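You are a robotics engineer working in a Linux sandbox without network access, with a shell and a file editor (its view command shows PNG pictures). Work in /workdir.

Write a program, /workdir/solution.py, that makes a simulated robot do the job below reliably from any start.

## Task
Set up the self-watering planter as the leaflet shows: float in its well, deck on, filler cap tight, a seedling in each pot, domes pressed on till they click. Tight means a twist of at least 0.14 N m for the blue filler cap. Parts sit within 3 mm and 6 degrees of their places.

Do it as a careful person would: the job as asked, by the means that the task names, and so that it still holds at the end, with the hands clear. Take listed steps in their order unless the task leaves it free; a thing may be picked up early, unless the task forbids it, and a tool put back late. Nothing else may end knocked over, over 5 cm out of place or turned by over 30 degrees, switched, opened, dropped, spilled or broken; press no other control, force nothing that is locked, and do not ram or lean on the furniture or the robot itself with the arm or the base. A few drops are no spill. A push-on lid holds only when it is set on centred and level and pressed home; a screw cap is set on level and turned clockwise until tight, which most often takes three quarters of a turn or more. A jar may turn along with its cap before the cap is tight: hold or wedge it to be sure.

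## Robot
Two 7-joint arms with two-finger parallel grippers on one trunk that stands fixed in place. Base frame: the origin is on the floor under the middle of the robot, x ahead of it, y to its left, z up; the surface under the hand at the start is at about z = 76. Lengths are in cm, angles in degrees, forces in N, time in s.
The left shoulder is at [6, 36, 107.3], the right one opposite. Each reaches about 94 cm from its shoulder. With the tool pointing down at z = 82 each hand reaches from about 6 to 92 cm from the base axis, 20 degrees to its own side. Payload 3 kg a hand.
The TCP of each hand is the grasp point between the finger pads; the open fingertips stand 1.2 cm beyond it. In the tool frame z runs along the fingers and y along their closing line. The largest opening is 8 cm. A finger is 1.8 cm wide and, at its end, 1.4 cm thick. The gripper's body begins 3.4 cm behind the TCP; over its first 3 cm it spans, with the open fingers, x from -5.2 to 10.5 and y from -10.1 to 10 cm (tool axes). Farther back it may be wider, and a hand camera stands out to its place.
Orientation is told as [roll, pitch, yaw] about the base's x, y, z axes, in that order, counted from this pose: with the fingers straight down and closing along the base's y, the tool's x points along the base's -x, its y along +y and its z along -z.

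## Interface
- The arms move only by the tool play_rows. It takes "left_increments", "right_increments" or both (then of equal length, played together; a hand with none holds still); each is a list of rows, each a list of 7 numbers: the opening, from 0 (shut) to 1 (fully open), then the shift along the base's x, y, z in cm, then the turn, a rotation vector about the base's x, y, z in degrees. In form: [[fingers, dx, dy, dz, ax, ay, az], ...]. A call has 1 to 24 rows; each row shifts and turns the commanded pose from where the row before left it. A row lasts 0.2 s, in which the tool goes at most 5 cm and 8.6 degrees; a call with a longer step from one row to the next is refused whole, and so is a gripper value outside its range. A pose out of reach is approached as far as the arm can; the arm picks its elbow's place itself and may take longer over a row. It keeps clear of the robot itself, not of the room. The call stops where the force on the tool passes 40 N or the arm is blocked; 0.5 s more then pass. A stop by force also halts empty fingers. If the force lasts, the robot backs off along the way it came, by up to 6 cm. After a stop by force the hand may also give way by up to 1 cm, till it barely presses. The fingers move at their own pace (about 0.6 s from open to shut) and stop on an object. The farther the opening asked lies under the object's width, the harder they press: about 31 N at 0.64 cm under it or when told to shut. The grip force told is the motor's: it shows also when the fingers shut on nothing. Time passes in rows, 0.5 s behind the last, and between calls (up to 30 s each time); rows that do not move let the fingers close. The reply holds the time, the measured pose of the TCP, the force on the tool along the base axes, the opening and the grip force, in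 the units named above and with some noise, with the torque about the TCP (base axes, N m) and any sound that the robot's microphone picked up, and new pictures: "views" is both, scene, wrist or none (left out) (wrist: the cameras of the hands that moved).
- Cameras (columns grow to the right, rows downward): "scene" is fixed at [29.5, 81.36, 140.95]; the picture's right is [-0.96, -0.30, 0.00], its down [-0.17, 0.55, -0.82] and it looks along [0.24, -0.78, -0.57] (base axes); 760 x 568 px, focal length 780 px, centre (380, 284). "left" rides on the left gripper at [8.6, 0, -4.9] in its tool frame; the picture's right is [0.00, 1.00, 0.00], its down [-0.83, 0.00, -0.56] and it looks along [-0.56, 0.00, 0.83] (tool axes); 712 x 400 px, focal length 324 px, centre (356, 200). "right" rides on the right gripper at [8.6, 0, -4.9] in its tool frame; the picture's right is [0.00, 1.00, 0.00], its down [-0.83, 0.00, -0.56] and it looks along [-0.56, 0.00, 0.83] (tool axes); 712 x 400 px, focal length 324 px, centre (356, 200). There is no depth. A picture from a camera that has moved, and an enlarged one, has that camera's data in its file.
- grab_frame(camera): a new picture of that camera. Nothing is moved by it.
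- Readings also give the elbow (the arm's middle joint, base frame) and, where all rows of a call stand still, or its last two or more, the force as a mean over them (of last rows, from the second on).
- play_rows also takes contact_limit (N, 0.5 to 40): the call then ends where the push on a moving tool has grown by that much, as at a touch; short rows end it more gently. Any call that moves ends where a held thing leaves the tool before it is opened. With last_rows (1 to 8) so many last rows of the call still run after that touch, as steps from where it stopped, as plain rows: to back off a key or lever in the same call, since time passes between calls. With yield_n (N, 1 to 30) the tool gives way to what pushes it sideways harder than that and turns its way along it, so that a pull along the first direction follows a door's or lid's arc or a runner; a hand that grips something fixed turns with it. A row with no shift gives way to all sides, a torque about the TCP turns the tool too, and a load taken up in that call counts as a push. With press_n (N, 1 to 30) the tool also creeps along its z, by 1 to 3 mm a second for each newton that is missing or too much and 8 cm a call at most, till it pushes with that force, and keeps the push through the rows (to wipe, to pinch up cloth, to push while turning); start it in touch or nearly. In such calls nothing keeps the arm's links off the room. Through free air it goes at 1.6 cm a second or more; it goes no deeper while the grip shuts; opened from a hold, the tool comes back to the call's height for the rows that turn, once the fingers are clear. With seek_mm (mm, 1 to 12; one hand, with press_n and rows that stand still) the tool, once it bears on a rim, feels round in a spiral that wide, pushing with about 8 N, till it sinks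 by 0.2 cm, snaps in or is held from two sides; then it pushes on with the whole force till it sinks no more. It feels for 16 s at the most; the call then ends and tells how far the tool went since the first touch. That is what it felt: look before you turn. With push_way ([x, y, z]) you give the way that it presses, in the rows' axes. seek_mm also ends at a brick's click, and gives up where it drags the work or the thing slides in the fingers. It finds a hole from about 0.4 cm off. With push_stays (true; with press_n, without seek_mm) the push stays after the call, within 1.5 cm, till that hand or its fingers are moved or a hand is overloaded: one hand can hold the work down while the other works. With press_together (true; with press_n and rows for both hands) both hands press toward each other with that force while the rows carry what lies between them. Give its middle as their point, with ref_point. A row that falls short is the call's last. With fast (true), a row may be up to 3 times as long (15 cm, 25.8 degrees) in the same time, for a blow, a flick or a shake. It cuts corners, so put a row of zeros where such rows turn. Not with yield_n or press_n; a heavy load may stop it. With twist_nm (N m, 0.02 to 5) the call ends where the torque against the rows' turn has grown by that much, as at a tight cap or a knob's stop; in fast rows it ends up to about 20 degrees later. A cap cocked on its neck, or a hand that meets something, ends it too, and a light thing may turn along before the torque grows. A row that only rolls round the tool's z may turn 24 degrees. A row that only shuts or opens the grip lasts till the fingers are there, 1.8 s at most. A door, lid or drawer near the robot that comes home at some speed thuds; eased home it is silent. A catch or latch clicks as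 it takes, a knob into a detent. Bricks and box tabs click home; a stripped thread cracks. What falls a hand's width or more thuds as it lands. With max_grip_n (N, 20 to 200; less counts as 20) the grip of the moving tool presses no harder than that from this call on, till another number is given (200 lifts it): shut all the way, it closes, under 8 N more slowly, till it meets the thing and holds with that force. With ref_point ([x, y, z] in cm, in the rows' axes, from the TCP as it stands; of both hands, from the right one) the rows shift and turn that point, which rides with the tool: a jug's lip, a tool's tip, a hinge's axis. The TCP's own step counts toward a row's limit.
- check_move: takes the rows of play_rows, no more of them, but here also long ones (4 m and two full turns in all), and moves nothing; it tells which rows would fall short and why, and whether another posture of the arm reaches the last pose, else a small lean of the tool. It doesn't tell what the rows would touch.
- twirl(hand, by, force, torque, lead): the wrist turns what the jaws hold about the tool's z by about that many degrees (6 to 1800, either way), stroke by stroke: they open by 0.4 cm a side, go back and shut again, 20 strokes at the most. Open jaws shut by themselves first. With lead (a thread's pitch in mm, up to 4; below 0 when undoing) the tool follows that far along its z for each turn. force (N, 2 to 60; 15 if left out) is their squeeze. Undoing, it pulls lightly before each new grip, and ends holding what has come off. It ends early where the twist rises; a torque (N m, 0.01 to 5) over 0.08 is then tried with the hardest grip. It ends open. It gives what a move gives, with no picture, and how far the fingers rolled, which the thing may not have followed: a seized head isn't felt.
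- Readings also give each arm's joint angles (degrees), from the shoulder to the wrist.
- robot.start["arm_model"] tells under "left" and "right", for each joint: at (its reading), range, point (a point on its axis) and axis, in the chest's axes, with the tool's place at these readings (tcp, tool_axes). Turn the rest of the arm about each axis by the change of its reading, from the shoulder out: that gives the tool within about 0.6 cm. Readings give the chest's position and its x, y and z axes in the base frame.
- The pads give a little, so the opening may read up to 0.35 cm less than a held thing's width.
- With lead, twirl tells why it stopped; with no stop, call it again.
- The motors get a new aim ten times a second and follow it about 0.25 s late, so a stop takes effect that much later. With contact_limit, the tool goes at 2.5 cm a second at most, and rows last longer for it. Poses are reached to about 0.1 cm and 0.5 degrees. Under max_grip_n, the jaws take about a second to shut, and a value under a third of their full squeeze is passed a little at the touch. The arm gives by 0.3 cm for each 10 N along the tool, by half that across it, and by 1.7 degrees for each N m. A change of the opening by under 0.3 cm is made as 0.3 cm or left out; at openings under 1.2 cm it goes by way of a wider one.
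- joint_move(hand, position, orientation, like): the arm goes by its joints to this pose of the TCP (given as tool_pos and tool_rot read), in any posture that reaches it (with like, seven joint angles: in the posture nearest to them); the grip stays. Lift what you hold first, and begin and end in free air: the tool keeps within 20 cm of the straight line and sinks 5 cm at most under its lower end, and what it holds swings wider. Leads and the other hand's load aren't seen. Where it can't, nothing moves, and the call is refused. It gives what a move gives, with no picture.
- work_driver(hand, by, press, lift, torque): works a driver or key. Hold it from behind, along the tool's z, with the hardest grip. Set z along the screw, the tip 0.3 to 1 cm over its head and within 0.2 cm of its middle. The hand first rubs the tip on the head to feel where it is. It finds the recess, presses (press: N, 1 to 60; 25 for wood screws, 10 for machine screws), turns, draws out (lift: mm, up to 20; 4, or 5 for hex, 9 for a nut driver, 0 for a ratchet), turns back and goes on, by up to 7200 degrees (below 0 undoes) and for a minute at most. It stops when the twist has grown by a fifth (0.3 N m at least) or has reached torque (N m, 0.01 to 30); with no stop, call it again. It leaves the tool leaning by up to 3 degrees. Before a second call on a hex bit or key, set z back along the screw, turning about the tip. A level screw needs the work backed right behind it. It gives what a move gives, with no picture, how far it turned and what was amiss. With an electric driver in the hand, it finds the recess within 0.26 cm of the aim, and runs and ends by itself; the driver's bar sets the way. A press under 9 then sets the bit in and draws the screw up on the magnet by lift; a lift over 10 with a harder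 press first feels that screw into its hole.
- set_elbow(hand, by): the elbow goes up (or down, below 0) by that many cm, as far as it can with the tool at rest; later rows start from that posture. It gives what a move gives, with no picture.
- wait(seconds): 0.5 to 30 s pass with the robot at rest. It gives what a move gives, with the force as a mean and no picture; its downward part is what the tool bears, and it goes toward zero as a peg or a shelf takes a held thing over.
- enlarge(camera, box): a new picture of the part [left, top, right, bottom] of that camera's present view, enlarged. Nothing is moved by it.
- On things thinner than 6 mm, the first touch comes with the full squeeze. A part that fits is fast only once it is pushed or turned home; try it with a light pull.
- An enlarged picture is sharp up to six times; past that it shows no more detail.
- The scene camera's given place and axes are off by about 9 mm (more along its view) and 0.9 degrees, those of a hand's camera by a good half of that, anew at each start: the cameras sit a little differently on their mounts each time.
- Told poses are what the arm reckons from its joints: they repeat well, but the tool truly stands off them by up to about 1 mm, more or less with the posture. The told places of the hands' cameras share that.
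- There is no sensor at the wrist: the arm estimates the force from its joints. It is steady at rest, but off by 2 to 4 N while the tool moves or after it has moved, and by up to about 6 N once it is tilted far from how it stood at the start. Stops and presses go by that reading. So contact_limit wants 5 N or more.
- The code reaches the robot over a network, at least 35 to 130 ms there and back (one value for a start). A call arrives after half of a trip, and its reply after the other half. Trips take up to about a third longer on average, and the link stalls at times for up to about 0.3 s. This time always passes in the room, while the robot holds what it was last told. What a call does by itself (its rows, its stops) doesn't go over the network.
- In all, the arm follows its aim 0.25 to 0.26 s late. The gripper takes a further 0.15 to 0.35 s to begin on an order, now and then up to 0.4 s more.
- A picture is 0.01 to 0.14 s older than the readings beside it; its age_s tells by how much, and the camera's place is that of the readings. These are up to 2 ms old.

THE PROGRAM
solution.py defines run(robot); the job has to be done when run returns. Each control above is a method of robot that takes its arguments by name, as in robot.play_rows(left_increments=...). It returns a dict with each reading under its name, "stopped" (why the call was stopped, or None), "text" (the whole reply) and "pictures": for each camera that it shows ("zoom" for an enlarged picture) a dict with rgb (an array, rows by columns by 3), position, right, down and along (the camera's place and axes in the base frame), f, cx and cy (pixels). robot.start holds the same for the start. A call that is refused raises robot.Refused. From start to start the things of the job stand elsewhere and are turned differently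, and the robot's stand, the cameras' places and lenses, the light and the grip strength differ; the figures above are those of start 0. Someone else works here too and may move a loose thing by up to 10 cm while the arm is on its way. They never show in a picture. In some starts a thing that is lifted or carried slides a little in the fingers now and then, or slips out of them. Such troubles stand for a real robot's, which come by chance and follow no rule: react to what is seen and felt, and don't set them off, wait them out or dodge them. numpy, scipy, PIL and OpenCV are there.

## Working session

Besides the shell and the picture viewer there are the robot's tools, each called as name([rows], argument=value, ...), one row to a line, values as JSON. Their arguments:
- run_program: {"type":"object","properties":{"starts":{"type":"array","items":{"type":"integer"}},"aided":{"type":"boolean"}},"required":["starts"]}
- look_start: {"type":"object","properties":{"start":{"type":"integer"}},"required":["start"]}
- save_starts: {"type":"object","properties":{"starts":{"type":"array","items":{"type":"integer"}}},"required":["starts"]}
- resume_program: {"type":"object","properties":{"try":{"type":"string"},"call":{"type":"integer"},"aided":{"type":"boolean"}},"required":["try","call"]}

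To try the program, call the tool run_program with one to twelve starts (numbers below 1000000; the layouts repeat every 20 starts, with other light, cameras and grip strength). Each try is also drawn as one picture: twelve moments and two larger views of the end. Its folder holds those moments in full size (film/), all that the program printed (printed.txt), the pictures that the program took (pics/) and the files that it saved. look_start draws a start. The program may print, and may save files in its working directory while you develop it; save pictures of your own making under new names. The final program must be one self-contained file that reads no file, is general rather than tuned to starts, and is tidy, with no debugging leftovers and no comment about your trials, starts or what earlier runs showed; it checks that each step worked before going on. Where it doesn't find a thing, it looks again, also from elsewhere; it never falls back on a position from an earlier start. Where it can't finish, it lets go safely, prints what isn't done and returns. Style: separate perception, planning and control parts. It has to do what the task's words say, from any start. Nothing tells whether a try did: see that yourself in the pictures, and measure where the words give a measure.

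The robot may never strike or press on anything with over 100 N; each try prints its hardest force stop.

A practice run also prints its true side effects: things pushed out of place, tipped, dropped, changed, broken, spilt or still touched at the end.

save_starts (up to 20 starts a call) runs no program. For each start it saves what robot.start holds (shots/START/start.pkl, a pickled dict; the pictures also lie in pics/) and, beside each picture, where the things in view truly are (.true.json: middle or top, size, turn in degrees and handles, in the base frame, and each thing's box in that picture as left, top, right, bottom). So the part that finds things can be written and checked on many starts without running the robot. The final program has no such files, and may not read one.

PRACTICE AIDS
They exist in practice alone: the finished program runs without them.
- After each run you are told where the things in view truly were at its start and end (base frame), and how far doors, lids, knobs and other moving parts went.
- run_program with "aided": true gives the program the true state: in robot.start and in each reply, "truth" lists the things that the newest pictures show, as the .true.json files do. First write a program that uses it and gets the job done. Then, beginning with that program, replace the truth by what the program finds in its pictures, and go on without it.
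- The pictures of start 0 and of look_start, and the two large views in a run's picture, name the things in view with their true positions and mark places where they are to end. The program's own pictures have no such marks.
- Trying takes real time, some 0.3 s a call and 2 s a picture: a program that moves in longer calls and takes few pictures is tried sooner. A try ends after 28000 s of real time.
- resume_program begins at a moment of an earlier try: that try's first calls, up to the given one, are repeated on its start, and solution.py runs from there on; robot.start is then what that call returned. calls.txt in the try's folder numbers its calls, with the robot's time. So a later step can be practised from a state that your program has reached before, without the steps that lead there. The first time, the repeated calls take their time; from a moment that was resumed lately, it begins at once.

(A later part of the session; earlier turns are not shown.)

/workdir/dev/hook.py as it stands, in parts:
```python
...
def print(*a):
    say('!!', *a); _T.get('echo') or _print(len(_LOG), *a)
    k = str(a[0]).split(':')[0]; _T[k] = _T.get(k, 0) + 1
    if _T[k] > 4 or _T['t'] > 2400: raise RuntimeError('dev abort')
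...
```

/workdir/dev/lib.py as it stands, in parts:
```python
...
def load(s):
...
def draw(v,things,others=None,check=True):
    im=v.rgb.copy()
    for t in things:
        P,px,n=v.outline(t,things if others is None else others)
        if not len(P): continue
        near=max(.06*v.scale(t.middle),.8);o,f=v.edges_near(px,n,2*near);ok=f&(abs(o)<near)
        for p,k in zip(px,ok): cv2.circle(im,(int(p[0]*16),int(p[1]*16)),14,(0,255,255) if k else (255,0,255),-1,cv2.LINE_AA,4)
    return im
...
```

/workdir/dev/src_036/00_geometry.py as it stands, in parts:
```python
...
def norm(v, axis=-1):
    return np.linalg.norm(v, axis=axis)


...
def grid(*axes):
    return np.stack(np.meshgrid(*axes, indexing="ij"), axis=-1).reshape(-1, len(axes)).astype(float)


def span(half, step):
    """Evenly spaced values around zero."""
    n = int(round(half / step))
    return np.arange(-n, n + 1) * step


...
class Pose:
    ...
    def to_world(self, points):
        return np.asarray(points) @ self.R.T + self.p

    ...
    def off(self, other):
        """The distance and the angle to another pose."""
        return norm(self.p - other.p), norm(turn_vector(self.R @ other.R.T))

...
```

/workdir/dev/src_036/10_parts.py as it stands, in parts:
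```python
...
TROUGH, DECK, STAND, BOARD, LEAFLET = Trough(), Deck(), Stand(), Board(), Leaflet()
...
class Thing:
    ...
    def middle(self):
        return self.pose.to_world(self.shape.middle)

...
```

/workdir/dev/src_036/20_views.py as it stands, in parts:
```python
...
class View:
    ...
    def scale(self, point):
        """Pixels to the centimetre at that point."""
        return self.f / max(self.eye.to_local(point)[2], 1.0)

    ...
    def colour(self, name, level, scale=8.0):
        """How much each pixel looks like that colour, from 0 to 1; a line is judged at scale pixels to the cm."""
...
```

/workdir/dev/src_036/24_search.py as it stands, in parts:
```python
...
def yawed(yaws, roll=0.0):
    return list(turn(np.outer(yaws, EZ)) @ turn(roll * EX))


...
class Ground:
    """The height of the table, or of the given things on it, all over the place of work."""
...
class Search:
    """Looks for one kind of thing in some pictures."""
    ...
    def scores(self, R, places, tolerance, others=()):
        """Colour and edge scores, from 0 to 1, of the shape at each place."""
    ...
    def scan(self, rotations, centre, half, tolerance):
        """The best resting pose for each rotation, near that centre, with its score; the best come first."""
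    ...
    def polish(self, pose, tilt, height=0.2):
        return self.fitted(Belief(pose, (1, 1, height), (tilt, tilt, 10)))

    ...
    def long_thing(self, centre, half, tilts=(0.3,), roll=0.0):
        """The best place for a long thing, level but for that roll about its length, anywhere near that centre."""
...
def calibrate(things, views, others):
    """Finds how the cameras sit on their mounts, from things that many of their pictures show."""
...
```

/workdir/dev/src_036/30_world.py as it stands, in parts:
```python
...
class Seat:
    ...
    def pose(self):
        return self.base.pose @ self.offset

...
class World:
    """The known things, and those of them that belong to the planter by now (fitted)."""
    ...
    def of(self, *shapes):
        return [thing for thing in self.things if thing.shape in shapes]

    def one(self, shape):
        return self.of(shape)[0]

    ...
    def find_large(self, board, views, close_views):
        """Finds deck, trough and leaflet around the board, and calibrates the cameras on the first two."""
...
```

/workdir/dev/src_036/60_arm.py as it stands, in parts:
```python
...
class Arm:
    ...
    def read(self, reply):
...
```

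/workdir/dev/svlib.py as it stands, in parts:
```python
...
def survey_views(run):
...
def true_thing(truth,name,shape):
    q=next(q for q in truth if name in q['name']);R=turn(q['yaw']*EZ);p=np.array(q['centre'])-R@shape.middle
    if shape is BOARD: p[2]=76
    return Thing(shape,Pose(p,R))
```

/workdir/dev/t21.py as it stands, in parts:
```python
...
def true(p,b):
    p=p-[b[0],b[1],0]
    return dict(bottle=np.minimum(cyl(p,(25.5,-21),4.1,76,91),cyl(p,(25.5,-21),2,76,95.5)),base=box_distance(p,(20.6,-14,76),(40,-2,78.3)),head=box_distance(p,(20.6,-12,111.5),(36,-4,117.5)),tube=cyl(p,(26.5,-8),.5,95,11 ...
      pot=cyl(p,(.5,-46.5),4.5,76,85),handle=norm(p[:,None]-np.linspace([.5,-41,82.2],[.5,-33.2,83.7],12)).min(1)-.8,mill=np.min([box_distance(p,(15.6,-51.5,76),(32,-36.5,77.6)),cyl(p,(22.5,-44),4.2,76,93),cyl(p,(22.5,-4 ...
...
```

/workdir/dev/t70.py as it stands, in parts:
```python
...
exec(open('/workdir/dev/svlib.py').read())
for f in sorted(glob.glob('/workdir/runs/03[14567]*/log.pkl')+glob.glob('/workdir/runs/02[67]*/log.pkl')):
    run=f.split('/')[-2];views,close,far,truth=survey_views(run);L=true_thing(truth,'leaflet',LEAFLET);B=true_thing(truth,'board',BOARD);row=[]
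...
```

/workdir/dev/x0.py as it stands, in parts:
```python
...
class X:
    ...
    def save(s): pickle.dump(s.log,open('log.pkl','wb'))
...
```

```bash
cd /workdir && cat > dev/t71.py <<'E'
"where the leaflet stands, from the board"
exec(open('/workdir/dev/lib.py').read())
import json
for s in range(20):
    tr={}
    for f in glob.glob(f'/workdir/shots/{s}/pics/*.true.json'):
        d=json.load(open(f))
        for q in (d if isinstance(d,list) else d.get('things',d)):
            tr[q['name']]=q
    L=[q for n,q in tr.items() if 'leaflet' in n];B=[q for n,q in tr.items() if 'board' in n]
    if L and B:
        print(s,np.round(L[0]['centre'],1),L[0]['yaw'],np.round(B[0]['centre'],1),B[0]['yaw'],np.round(np.array(L[0]['centre'])-B[0]['centre'],1))
E
python dev/t71.py
```

```text
0 [76.4 25.6 89.3] -90.0 [56.5  5.  77.1] -90.0 [19.9 20.6 12.2]
2 [91.4 20.6 89.3] -90.0 [71.5  0.  77.1] -90.0 [19.9 20.6 12.2]
3 [81.4 10.6 89.3] -90.0 [ 61.3 -10.2  77.1] -90.0 [20.1 20.8 12.2]
6 [76.4 15.6 89.3] -90.0 [56.5 -5.  77.1] -90.0 [19.9 20.6 12.2]
7 [76.4 30.6 89.3] -90.0 [56.5 10.  77.1] -90.0 [19.9 20.6 12.2]
9 [81.4 20.6 89.3] -90.0 [61.5  0.  77.1] -90.0 [19.9 20.6 12.2]
11 [86.4 15.6 89.3] -90.0 [66.5 -5.  77.1] -90.0 [19.9 20.6 12.2]
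13 [81.4 10.6 89.3] -90.0 [ 61.5 -10.   77.1] -90.0 [19.9 20.6 12.2]
15 [86.4 10.6 89.3] -90.0 [ 66.5 -10.   77.1] -90.0 [19.9 20.6 12.2]
16 [91.4 25.6 89.3] -90.0 [71.5  5.  77.1] -90.0 [19.9 20.6 12.2]
18 [91.4 20.6 89.3] -90.0 [71.5  0.  77.1] -90.0 [19.9 20.6 12.2]
```

```bash
cd /workdir && cat > dev/t72.py <<'E'
"why the leaflet was lost"
exec(open('/workdir/dev/svlib.py').read())
run=sys.argv[1]
views,close,far,truth=survey_views(run)
L=true_thing(truth,'leaflet',LEAFLET)
board=Search(BOARD,views[:2],Ground()).long_thing(np.array([65,0]),30)
w=World();t=time.time();w.find_large(board,views,close);print(time.time()-t)
for th in w.things: print(th.name,th.middle,th.pose.yaw,th.score)
s=Search(LEAFLET,views[::2],Ground(),w.of(DECK,TROUGH))
print('true',L.middle,s.polish(L.pose,.3).score)
for tol in (2,.6,.3): print(tol,s.scores(L.pose.R,L.pose.p[None],tol))
centre=w.one(BOARD).middle;half=36
for q in centre[:2] + half / 2 * grid((-1, 1), (-1, 1)):
    print(q)
    for sc,p in s.scan(yawed(np.arange(0,360,10)),q,half/2,2.0)[:8]: print('  ',round(sc,3),p.to_world(LEAFLET.middle),round(p.yaw))
save([draw(v,[L]+w.of(LEAFLET),[]) for v in views[::2]],3,.7)
save([np.uint8(255*np.dstack([v.colour('white',0,v.scale(L.middle))]*3)) for v in views[::2]],3,.7,'b')
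E
python dev/t72.py 037_start18
```

```text
12.737495422363281
work board [71.67 -0.02 76.41] -89.9920796071878 0.7035866829723125
deck [77.29  0.05 79.35] -89.97841775634448 0.6743444083672587
trough [66.29  0.05 80.01] -89.97592907109866 0.7671560499558969
leaflet [70.91  6.54 89.15] -90.06788234478651 0.45938756318953117
true [91.4 20.6 89.3] 0.6492378012327118
2 (array([0.47]), array([0.47]))
0.6 (array([0.49]), array([0.64]))
0.3 (array([0.49]), array([0.6]))
[ 53.67 -18.02]
   0.326 [71.67 -2.02 89.25] -90
   0.306 [71.67 -0.02 89.25] -100
   0.298 [61.67 -4.02 89.25] 100
   0.298 [71.67 -0.02 89.25] -80
   0.291 [61.67 -0.02 89.25] 90
   0.281 [71.67 -0.02 89.25] -110
   0.281 [71.67 -0.02 89.25] -70
   0.278 [61.67 -0.02 89.25] 80
[53.67 17.98]
   0.34 [71.67  1.98 89.25] -90
   0.317 [71.67  5.98 89.25] -80
   0.314 [71.67  5.98 89.25] -100
   0.308 [71.67 19.98 89.25] 40
   0.298 [67.67 13.98 89.25] 50
   0.292 [71.67  3.98 89.25] -110
   0.29 [61.67 -0.02 89.25] 90
   0.289 [71.67 15.98 89.25] 180
[ 89.67 -18.02]
   0.326 [107.67  -4.02  89.25] 0
   0.318 [71.67 -2.02 89.25] -90
   0.316 [101.67  -6.02  89.25] 150
   0.313 [107.67 -10.02  89.25] 160
   0.307 [107.67  -4.02  89.25] 10
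   0.304 [71.67 -0.02 89.25] -100
   0.3 [103.67  -8.02  89.25] 140
   0.293 [81.67 -0.02 89.25] 170
[89.67 17.98]
   0.475 [91.67 29.98 89.25] -90
   0.458 [93.67 31.98 89.25] -100
   0.449 [97.67 31.98 89.25] 180
   0.446 [101.67  29.98  89.25] -130
   0.437 [91.67 21.98 89.25] -80
   0.435 [99.67 27.98 89.25] -50
   0.435 [97.67 25.98 89.25] -60
   0.435 [97.67 33.98 89.25] 10
```

View /workdir/v/a.png

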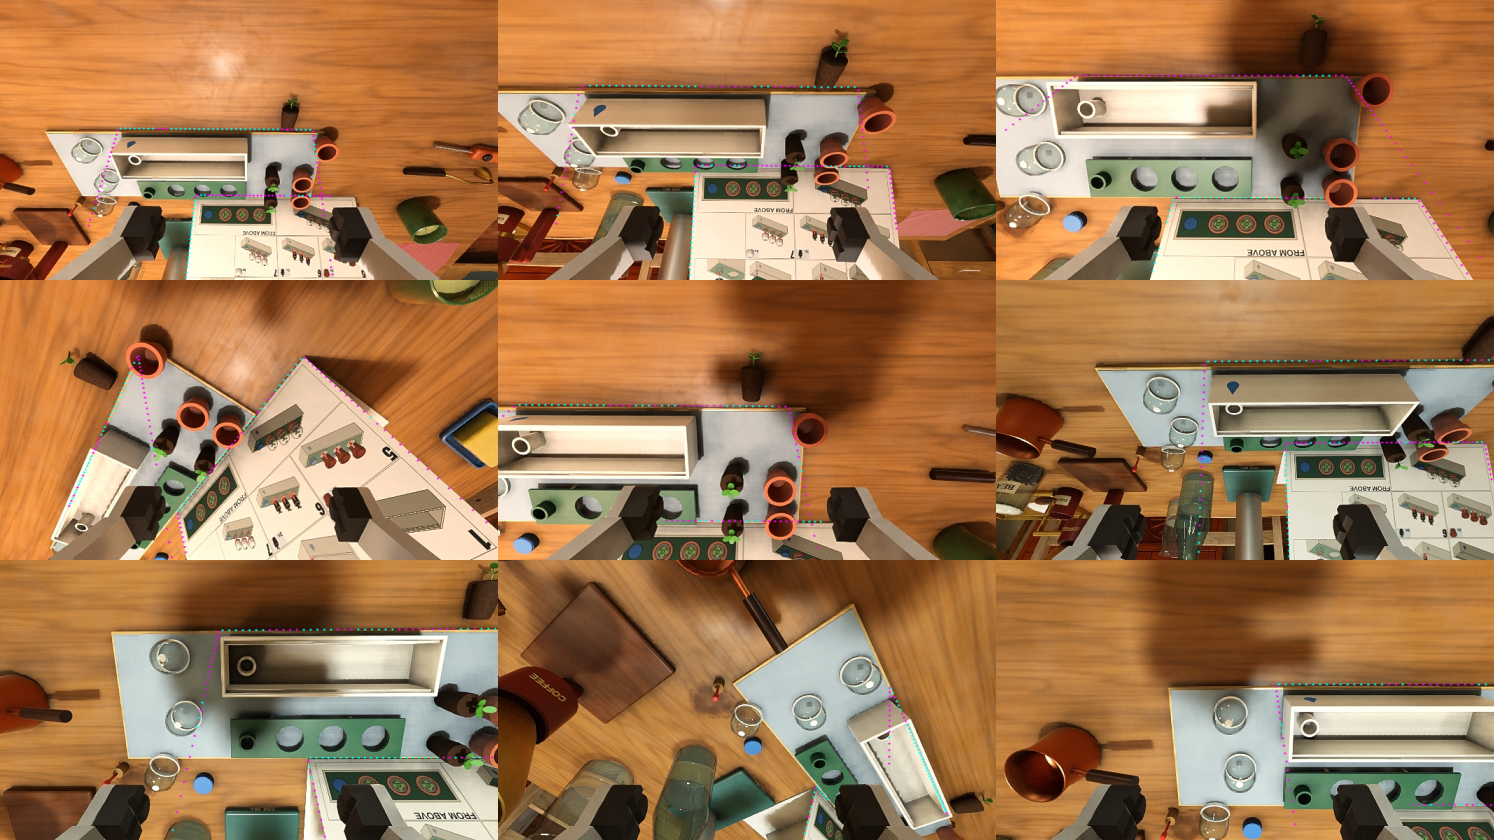

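View /workdir/v/b.png

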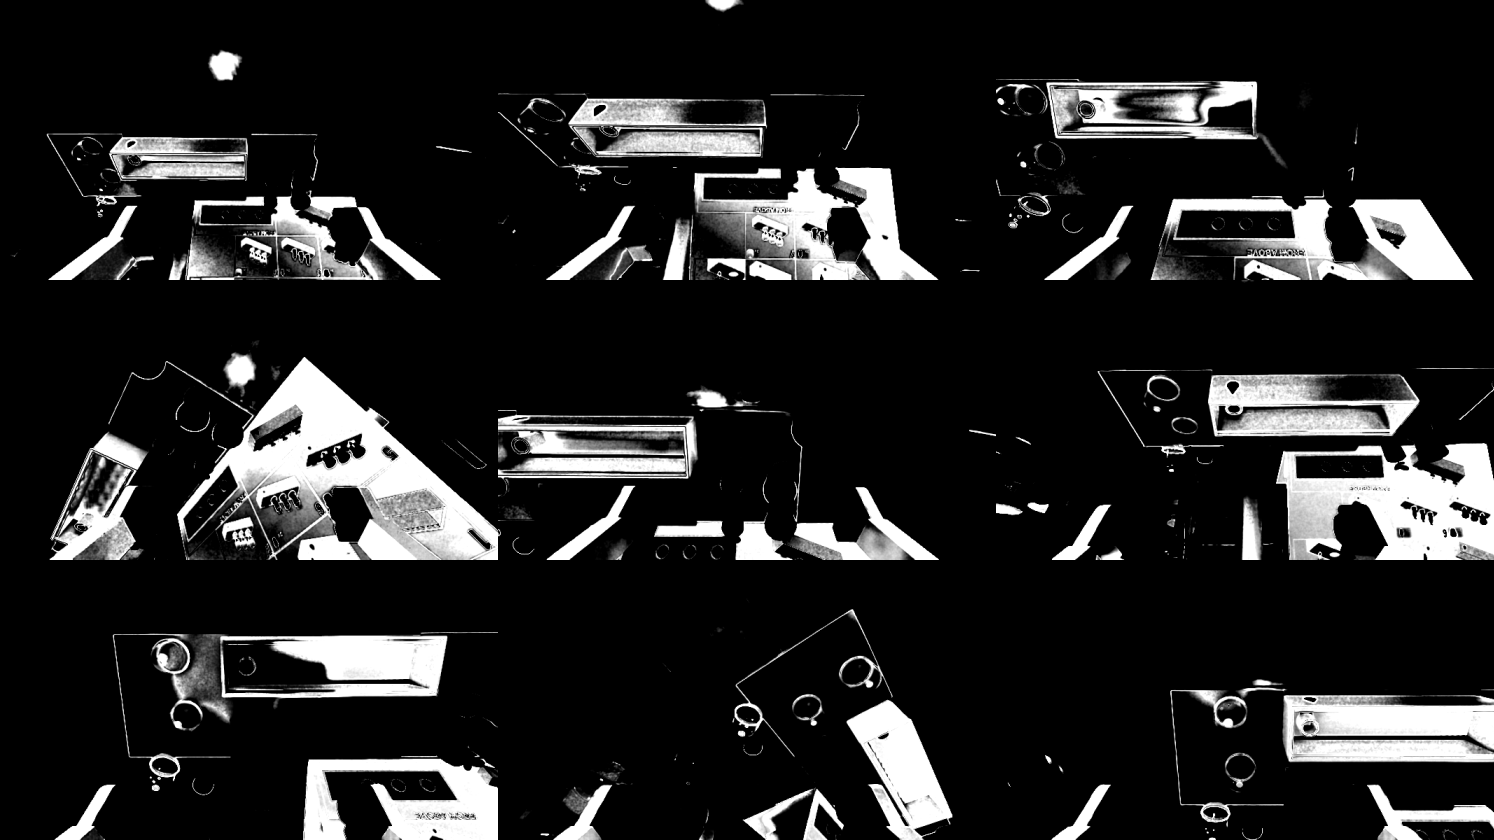

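```bash
cd /workdir && sed -n 28,223p src/20_views.py
```

```text
class Camera:
    """What is learned about one hand's camera: how it truly sits on its mount, and its colour cast."""

    def __init__(self):
        self.mount = Pose()
        self.cast = np.zeros(3, np.float32)

    def balance(self, view):
        """Takes the cast from the work board, which is the bluest of the pale surfaces."""
        pale = view.colour("pale", 1) > 0.9
        if pale.sum() > 500:
            logs = np.log(view.smooth(1)[pale] + 6)
            warm = logs[:, 0] - logs[:, 2]
            self.cast = np.median(logs[warm <= np.percentile(warm, 25)], axis=0) - BOARD_COLOUR
        view.maps.clear()


class View:
    """One picture of a hand's camera, and the measurements that are made in it."""

    DIRECTIONS = 8

    def __init__(self, camera, picture, tool, opening):
        axes = np.c_[picture["right"], picture["down"], picture["along"]]
        self.camera, self.tool = camera, tool
        self.told = Pose(picture["position"], Rotation.from_matrix(axes).as_matrix())
        self.f, self.centre = picture["f"], np.array([picture["cx"], picture["cy"]]) - 0.5
        self.rgb = np.asarray(picture["rgb"], np.uint8)[..., :3]
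        self.size = np.array(self.rgb.shape[1::-1])
        self.fingers = [Thing(shape, tool @ Pose(side * opening / 2 * EY, np.diag([side, side, 1])))
                        for side in (1, -1) for shape in (FINGER, FINGER_ROOT)]
        self.maps = {}

    @property
    def eye(self):
        return self.remembered(self.camera.mount, lambda: self.told @ self.camera.mount)

    def pixels(self, seen):
        """Pixels of points that are given in the camera's frame."""
        return self.f * seen[..., :2] / np.maximum(seen[..., 2:], 0.1) + self.centre

    def project(self, points):
        return self.pixels(self.eye.to_local(points))

    def scale(self, point):
        """Pixels to the centimetre at that point."""
        return self.f / max(self.eye.to_local(point)[2], 1.0)

    def shows(self, points, others=()):
        """Which points lie in the picture and are not covered by the fingers or by other things."""
        pixels, eye = self.project(points), self.eye.p
        shown = np.all((pixels > 3) & (pixels < self.size - 4), axis=-1)
        column, row = pixels[shown].astype(int).T
        by_fingers = not self.clear_of(self.fingers, 0)[row, column].all()
        for other in (*(self.fingers if by_fingers else ()), *others):
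            if shown.any():
                shown[shown] = ~other.hides(points[shown], eye)
        return shown

    def outline(self, thing, others=()):
        """The thing's edge points that show, with their pixels and the edges' normals in the picture."""
        points, tangents = thing.outline(self.eye.p)
        shown = self.shows(points, [other for other in others if other is not thing])
        if thing.shape.round:
            column, row = (self.project(points[shown]) / 4).astype(int).T
            shown[shown] = self.colour("leaf", 2)[row, column] < 0.15
        points, pixels = points[shown], self.project(points[shown])
        along = unit(self.project(points + 0.01 * tangents[shown]) - pixels)
        return points, pixels, np.c_[-along[:, 1], along[:, 0]]

    def remembered(self, key, make):
        if key not in self.maps:
            self.maps[key] = make()
        return self.maps[key]

    def smooth(self, level):
        """The picture, halved that many times."""
        if level == 0:
            return self.remembered(0, lambda: cv2.GaussianBlur(self.rgb.astype(np.float32), (0, 0), 0.7))
        return self.remembered(level, lambda: cv2.pyrDown(self.smooth(level - 1)))

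    def edges_near(self, pixels, normals, reach):
        """How far along each normal the likeliest edge lies, within reach pixels, and whether there is one."""
        level = int(np.clip(np.log2(reach / 3), 0, 3))
        reach = reach / 2 ** level
        steps = span(reach + 1, 0.5)
        along = np.c_[normals[:, 1], -normals[:, 0]]
        taps = []
        for aside in (-1.5, 0, 1.5):
            at = np.float32(pixels[:, None] / 2 ** level + steps[:, None] * normals[:, None] + aside * along[:, None])
            taps.append(cv2.remap(self.smooth(level), at, None, cv2.INTER_LINEAR, borderMode=cv2.BORDER_REPLICATE))
        colours = sum(taps) / 3
        slope = norm(colours[:, 2:] - colours[:, :-2])
        before, here, after = slope[:, :-2], slope[:, 1:-1], slope[:, 2:]
        contrast = here / (norm(colours[:, 2:-2]) + 20)
        straight = here > 0.6 * norm(taps[2] - taps[0])[:, 2:-2]
        grain = np.clip(np.percentile(slope, 35), 1.2, 2.5)
        peak = (here >= after) & (here > before) & (contrast > 0.02) & (here > grain) & straight
        merit = peak * np.sqrt(contrast.clip(max=0.3)) * np.exp(-(steps[2:-2] / reach) ** 2)
        best = np.arange(len(pixels)), merit.argmax(axis=1)
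        between = 0.25 * (before - after)[best] / np.minimum((before - 2 * here + after)[best], -1e-6)
        return (steps[2:-2][best[1]] + between) * 2 ** level, merit[best] > 0

    def edge_map(self, level):
        """For each pixel and direction, how near a clear edge of that direction lies (0 to 255)."""
        def make():
            picture = self.smooth(level)
            brightness = norm(picture)[..., None] + 25
            dx, dy = (cv2.Sobel(picture, -1, *order) / brightness / 8 for order in ((1, 0), (0, 1)))
            strongest = np.argmax(dx ** 2 + dy ** 2, axis=2)[..., None]
            dx, dy = (np.take_along_axis(d, strongest, 2)[..., 0] for d in (dx, dy))
            ridge = cv2.Canny(np.int16(dx * 1e4), np.int16(dy * 1e4), 100, 150, L2gradient=True) > 0
            power = dx ** 2 + dy ** 2
            clear, angle = ridge * power / (power + 0.025 ** 2), np.arctan2(dy, dx)
            layers = []
            for k in range(self.DIRECTIONS):
                layer = np.uint8(255 * clear * (4 * np.cos(2 * (angle - k * np.pi / self.DIRECTIONS)) - 2.5).clip(0, 1))
                wider = [np.uint8(share * cv2.dilate(layer, cv2.getStructuringElement(cv2.MORPH_ELLIPSE, (n, n))))
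                         for n, share in ((3, 0.85), (5, 0.45))]
                layers.append(np.maximum.reduce([layer, *wider]))
            return np.stack(layers, axis=-1)
        return self.remembered(("edges", level), make)

    def cells(self, points, shifts, level):
        """Rows and columns, at that level, of the points under each of the shifts, and which lie in the picture."""
        eye = self.eye
        x, y, z = np.float32(eye.to_local(points)).T[:, None] + np.float32(shifts @ eye.R).T[..., None]
        near = np.float32(self.f / 2 ** level) / np.maximum(z, 1)
        row, column = ((c * near + np.float32(o / 2 ** level + 0.5)).astype(np.int32)
                       for c, o in zip((y, x), self.centre[::-1]))
        rows, columns = self.smooth(level).shape[:2]
        inside = (row >= 0) & (row < rows) & (column >= 0) & (column < columns)
        return row * inside, column * inside, inside

    def level_for(self, point, tolerance):
        return int(np.clip(np.rint(np.log2(tolerance * self.scale(point) / 1.5)), 0, 4))

    def edge_scores(self, thing, shifts, tolerance, others=(), most=90):
        """How well the thing's edges meet the picture's under each shift, and the number of points tried."""
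        points, _, normals = self.outline(thing, others)
        every = len(points) // most + 1
        level = self.level_for(thing.middle, tolerance)
        direction = np.rint(np.arctan2(normals[::every, 1], normals[::every, 0]) / np.pi * self.DIRECTIONS).astype(int)
        row, column, inside = self.cells(points[::every], shifts, level)
        met = self.edge_map(level)[row, column, direction % self.DIRECTIONS] * inside
        return met.sum(axis=1) * (every / 255), len(points)

    def hues(self):
        unclipped = ramp(self.smooth(0).min(axis=2, keepdims=True), 240, 215)
        r, g, b = np.moveaxis(np.log(self.smooth(0) + 6) - self.camera.cast * unclipped, 2, 0)
        return dict(red=r - g, blue=b - g, warm=r - b, purple=r + b - 2 * g, crimson=r + 1.5 * b - 2.5 * g,
                    light=g, whiteness=np.minimum(r, b))

    def colour(self, name, level, scale=8.0):
        """How much each pixel looks like that colour, from 0 to 1; a line is judged at scale pixels to the cm."""
        if name.startswith("not "):
            return 1 - self.colour(name[4:], level, scale)
        width = 2 * int(0.6 * 1.3 ** np.rint(np.log(scale) / np.log(1.3))) + 1 if name == "white line" else 0

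        def pyramid():
            hues = self.hues()
            if width:
                ridge = cv2.morphologyEx(hues["whiteness"], cv2.MORPH_TOPHAT, np.ones((width, width), np.uint8))
                likeness = cv2.dilate(ramp(ridge, 0.08, 0.22) * ramp(abs(hues["warm"]), 0.6, 0.4), np.ones((3, 3)))
            else:
                margins = [np.minimum(hues[hue] - low, high - hues[hue]) / (0.15 if hue == "light" else 0.04)
                           for hue, (low, high) in COLOURS[name].items()]
                likeness = np.prod(ramp(np.array(margins), -1, 1), axis=0)
            levels = itertools.accumulate(range(3), lambda picture, _: cv2.pyrDown(picture), initial=likeness)
            return [np.uint8(255 * picture + 0.5) for picture in levels]
        return self.remembered((name, width), pyramid)[level] * np.float32(1 / 255)

    def colour_scores(self, thing, shifts, tolerance):
        """For each of the thing's colour patches and each shift: the summed likeness, and the share in view."""
        level = max(self.level_for(thing.middle, tolerance) - 1, 0)
        scores = []
        for name, points in thing.shape.patches:
            row, column, inside = self.cells(thing.pose.to_world(points), shifts, level)
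            inside &= self.clear_of(self.fingers, level)[row, column]
            likeness = self.colour(name, level, self.scale(thing.middle))[row, column]
            scores.append([(likeness * inside).mean(axis=1), inside.mean(axis=1)])
        return np.array(scores)

    def clear_of(self, things, level):
        """The pixels on which none of those things shows."""
        def make():
            mask = np.ones(self.smooth(level).shape[:2], np.uint8)
            for thing in things:
                seen = self.eye.to_local(thing.skin)
                corners = self.pixels(seen[seen[:, 2] > 1]) / 2 ** level
                if len(corners):
                    cv2.fillConvexPoly(mask, cv2.convexHull(np.int32(np.rint(corners))), 0)
            return mask > 0
        return self.remembered((level, *(thing.pose for thing in things)), make)
```

```bash
cd /workdir && cat > dev/t73.py <<'E'
exec(open('/workdir/dev/svlib.py').read())
run=sys.argv[1]
views,close,far,truth=survey_views(run)
L=true_thing(truth,'leaflet',LEAFLET)
save([draw(v,[L],[]) for v in far]+[np.uint8(255*np.dstack([v.colour('pale',0,v.scale(L.middle))]*3)) for v in far],4,.52)
E
python dev/t73.py 037_start18
```

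```text
(no output)
```

View /workdir/v/a.png

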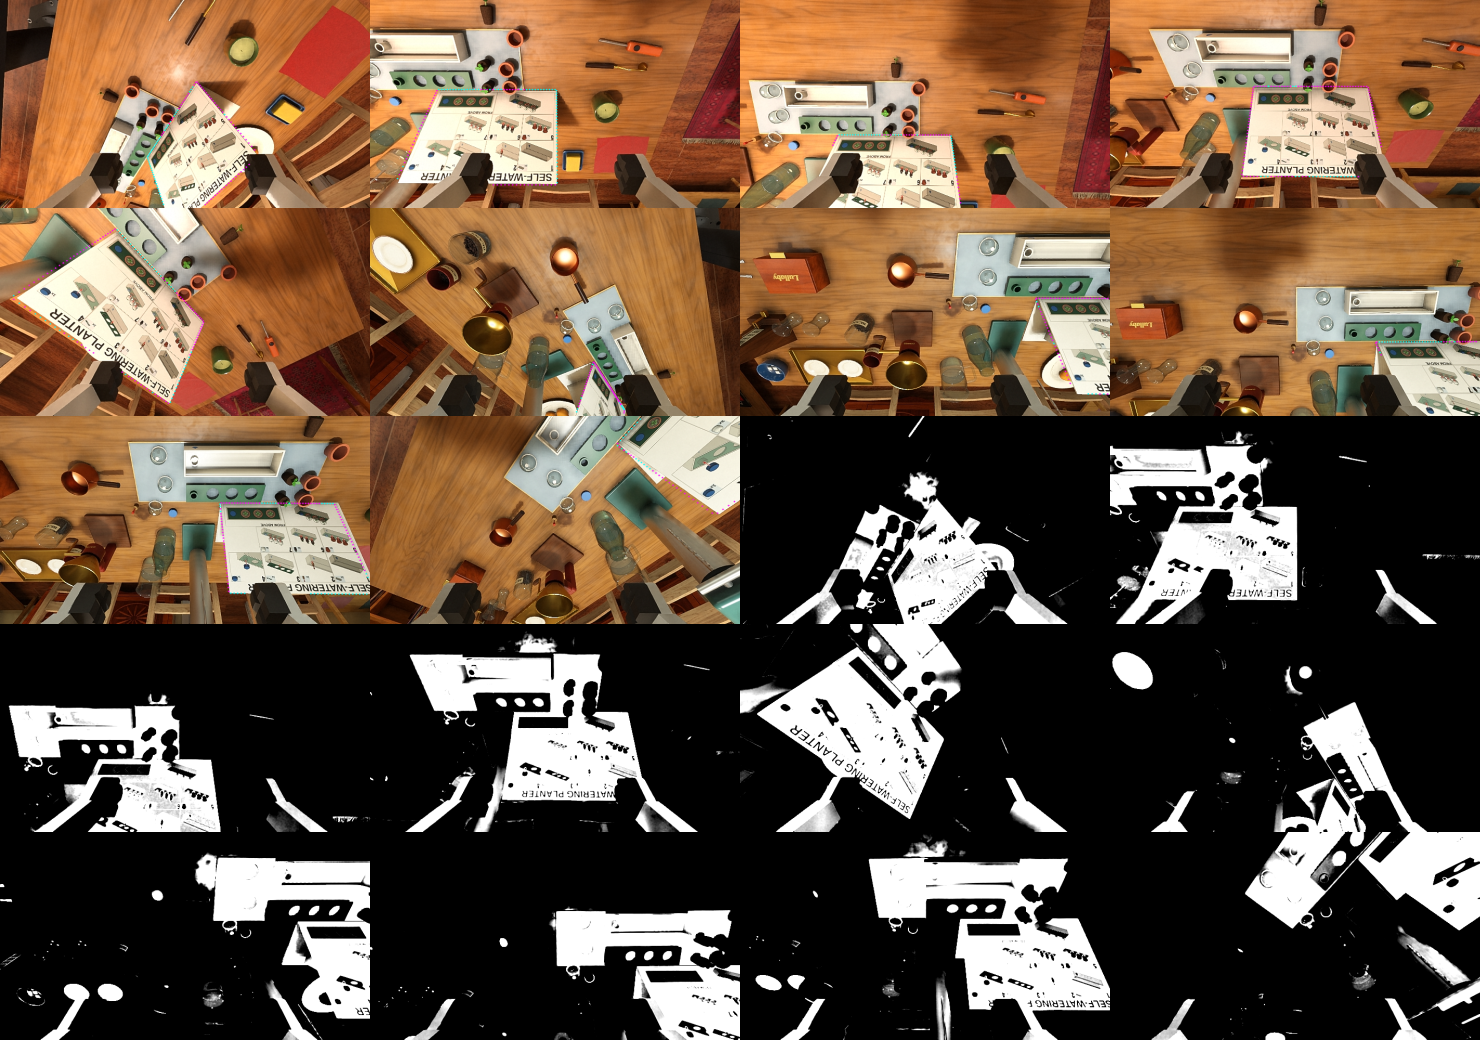

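```bash
cd /workdir && grep -n '"white"\|not white\|"pale"\|not pale' src/*.py; cat > dev/t74.py <<'E'
"leaflet from the far views"
exec(open('/workdir/dev/svlib.py').read())
(x, y), top = LEAFLET.HALF, LEAFLET.HEIGHT
face = grid(span(19, 3.8), np.linspace(0.04, 0.96, 9))
around = np.vstack([grid((-23, 23), np.linspace(0.04, 0.96, 9)), grid(span(19, 3.8), (-0.08,1.08))])
LEAFLET.patches = [(colour, np.c_[at[:, 0], (y + LEAFLET.RIDGE_Y) * at[:, 1] - y, top * at[:, 1]]) for colour, at in (("pale", face), ("not pale", around))]
k=int(sys.argv[1])
for f in sorted(glob.glob('/workdir/runs/03[14567]*/log.pkl')+glob.glob('/workdir/runs/02[67]*/log.pkl'))[k::2]:
    run=f.split('/')[-2];views,close,far,truth=survey_views(run);L=true_thing(truth,'leaflet',LEAFLET);B=true_thing(truth,'board',BOARD)
    D,T=true_thing(truth,'deck',DECK),true_thing(truth,'trough',TROUGH)
    calibrate([D],views+close,[])
    s=Search(LEAFLET,far,Ground(),[D,T]);t=time.time()
    found=[e for q in B.middle[:2] + 18 * grid((-1, 1), (-1, 1)) for e in s.scan(yawed(np.arange(0,360,10)),q,18,2.0)]
    good=[sc for sc,p in found if norm(p.p-L.pose.p)<3.5 and p.off(L.pose)[1]<8];bad=[sc for sc,p in found if p.off(L.pose)[1]>25 or norm(p.p-L.pose.p)>8]
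    l=s.long_thing(B.middle,36)
    print(run,'coarse',round(max(good,default=0),2),round(max(bad),2),'found',np.round(l.pose.off(L.pose),1),round(l.score,2),round(time.time()-t),flush=True)
E
(python dev/t74.py 0 > /tmp/a0.txt 2>&1 & python dev/t74.py 1 > /tmp/a1.txt 2>&1; wait); cat /tmp/a0.txt /tmp/a1.txt
```

```text
src/10_parts.py:141:        self.patches = [("white", grid(span(12, 2), (-3, 0, 3), (top,))),
src/10_parts.py:142:                        ("not white", rectangle(x + 3.5, y + 4, 2.0, 3.0)[0])]
src/10_parts.py:236:                        for colour, at in (("white", face), ("not white", around))]
src/20_views.py:10:    "pale": dict(warm=(-0.4, 0.4), purple=(-0.2, 0.2), light=(4.6, 9)),
src/20_views.py:12:    "white": dict(warm=(-0.02, 0.35), purple=(-0.17, 0.15), light=(4.5, 9)),
src/20_views.py:37:        pale = view.colour("pale", 1) > 0.9
src/26_clutter.py:19:        backdrop = np.maximum.reduce([view.colour(name, 1) for name in ("pale", "green")]) * ~view.clear_of(large, 1)
026_start41 coarse 0.72 0.49 found [0.2 0.2] 0.79 5
026_start44 coarse 0.69 0.49 found [0.3 0.3] 0.79 5
026_start52 coarse 0.71 0.51 found [0.2 0.1] 0.78 5
026_start57 coarse 0.73 0.51 found [0.2 0.2] 0.78 5
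027_start51 coarse 0.73 0.52 found [0.2 0.7] 0.77 5
027_start66 coarse 0.74 0.51 found [0.3 0.2] 0.76 5
027_start69 coarse 0.72 0.5 found [0.3 0.3] 0.75 5
027_start74 coarse 0.71 0.49 found [0.4 0.5] 0.77 5
031_start60 coarse 0.71 0.5 found [0.3 0.3] 0.77 5
031_start64 coarse 0.68 0.5 found [0.3 0.4] 0.8 5
031_start68 coarse 0.73 0.51 found [0.3 0.2] 0.78 5
031_start70 coarse 0.69 0.5 found [0.3 0.1] 0.76 5
034_start76 coarse 0.69 0.49 found [0.2 0.2] 0.8 5
034_start78 coarse 0.73 0.52 found [0.3 0.3] 0.79 5
034_start84 coarse 0.69 0.5 found [0.3 0.1] 0.8 5
034_start92 coarse 0.71 0.51 found [0.2 0.2] 0.78 5
035_start104 coarse 0.71 0.51 found [0.3 0.2] 0.78 5
035_start113 coarse 0.73 0.51 found [0.2 0.1] 0.78 5
035_start116 coarse 0.71 0.49 found [0.3 0. ] 0.76 5
035_start76 coarse 0.69 0.5 found [0.2 0.1] 0.8 5
036_start121 coarse 0.74 0.5 found [0.3 0.2] 0.78 5
036_start123 coarse 0.71 0.53 found [0.2 0.7] 0.81 5
036_start126 coarse 0.71 0.5 found [0.2 0.2] 0.79 5
036_start135 coarse 0.69 0.49 found [0.2 0.3] 0.76 5
037_start0 coarse 0.7 0.5 found [0.2 0.3] 0.77 5
037_start11 coarse 0.73 0.53 found [0.4 0.1] 0.76 5
037_start2 coarse 0.7 0.52 found [0.2 0.5] 0.76 5
037_start7 coarse 0.72 0.5 found [0.2 0.1] 0.77 5
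026_start42 coarse 0.73 0.53 found [0.3 0.2] 0.76 5
026_start51 coarse 0.73 0.51 found [0.2 0.6] 0.78 5
026_start56 coarse 0.68 0.51 found [0.3 0.1] 0.77 5
026_start58 coarse 0.71 0.51 found [0.3 0.1] 0.76 5
027_start63 coarse 0.73 0.51 found [0.2 0.1] 0.83 5
027_start67 coarse 0.73 0.5 found [0.3 0.5] 0.79 5
027_start73 coarse 0.75 0.51 found [0.3 0.1] 0.78 5
027_start79 coarse 0.68 0.5 found [0.2 0.2] 0.79 5
031_start62 coarse 0.72 0.52 found [0.2 0.1] 0.78 5
031_start65 coarse 0.72 0.51 found [0.2 0.3] 0.78 5
031_start69 coarse 0.72 0.5 found [0.3 0.7] 0.76 5
031_start75 coarse 0.71 0.5 found [0.2 0.3] 0.78 5
034_start77 coarse 0.73 0.51 found [0.3 0.4] 0.78 5
034_start81 coarse 0.73 0.5 found [0.3 0.2] 0.77 5
034_start85 coarse 0.74 0.52 found [0.3 0.1] 0.77 5
034_start93 coarse 0.73 0.52 found [0.2 0.3] 0.81 5
035_start112 coarse 0.7 0.51 found [0.3 0.1] 0.79 5
035_start114 coarse 0.74 0.51 found [0.2 0.1] 0.76 5
035_start119 coarse 0.69 0.5 found [0.2 0.1] 0.8 5
035_start84 coarse 0.7 0.5 found [0.3 0.2] 0.81 5
036_start122 coarse 0.71 0.51 found [0.4 0.2] 0.77 5
036_start125 coarse 0.73 0.51 found [0.2 0.1] 0.79 5
036_start129 coarse 0.73 0.51 found [0.3 0.1] 0.78 5
036_start137 coarse 0.73 0.51 found [0.2 0.3] 0.79 5
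037_start10 coarse 0.71 0.5 found [0.2 0.2] 0.79 5
037_start18 coarse 0.72 0.52 found [0.2 0.1] 0.79 5
037_start3 coarse 0.75 0.52 found [0.3 0.8] 0.8 5
037_start8 coarse 0.72 0.52 found [0.2 0.3] 0.8 5
```

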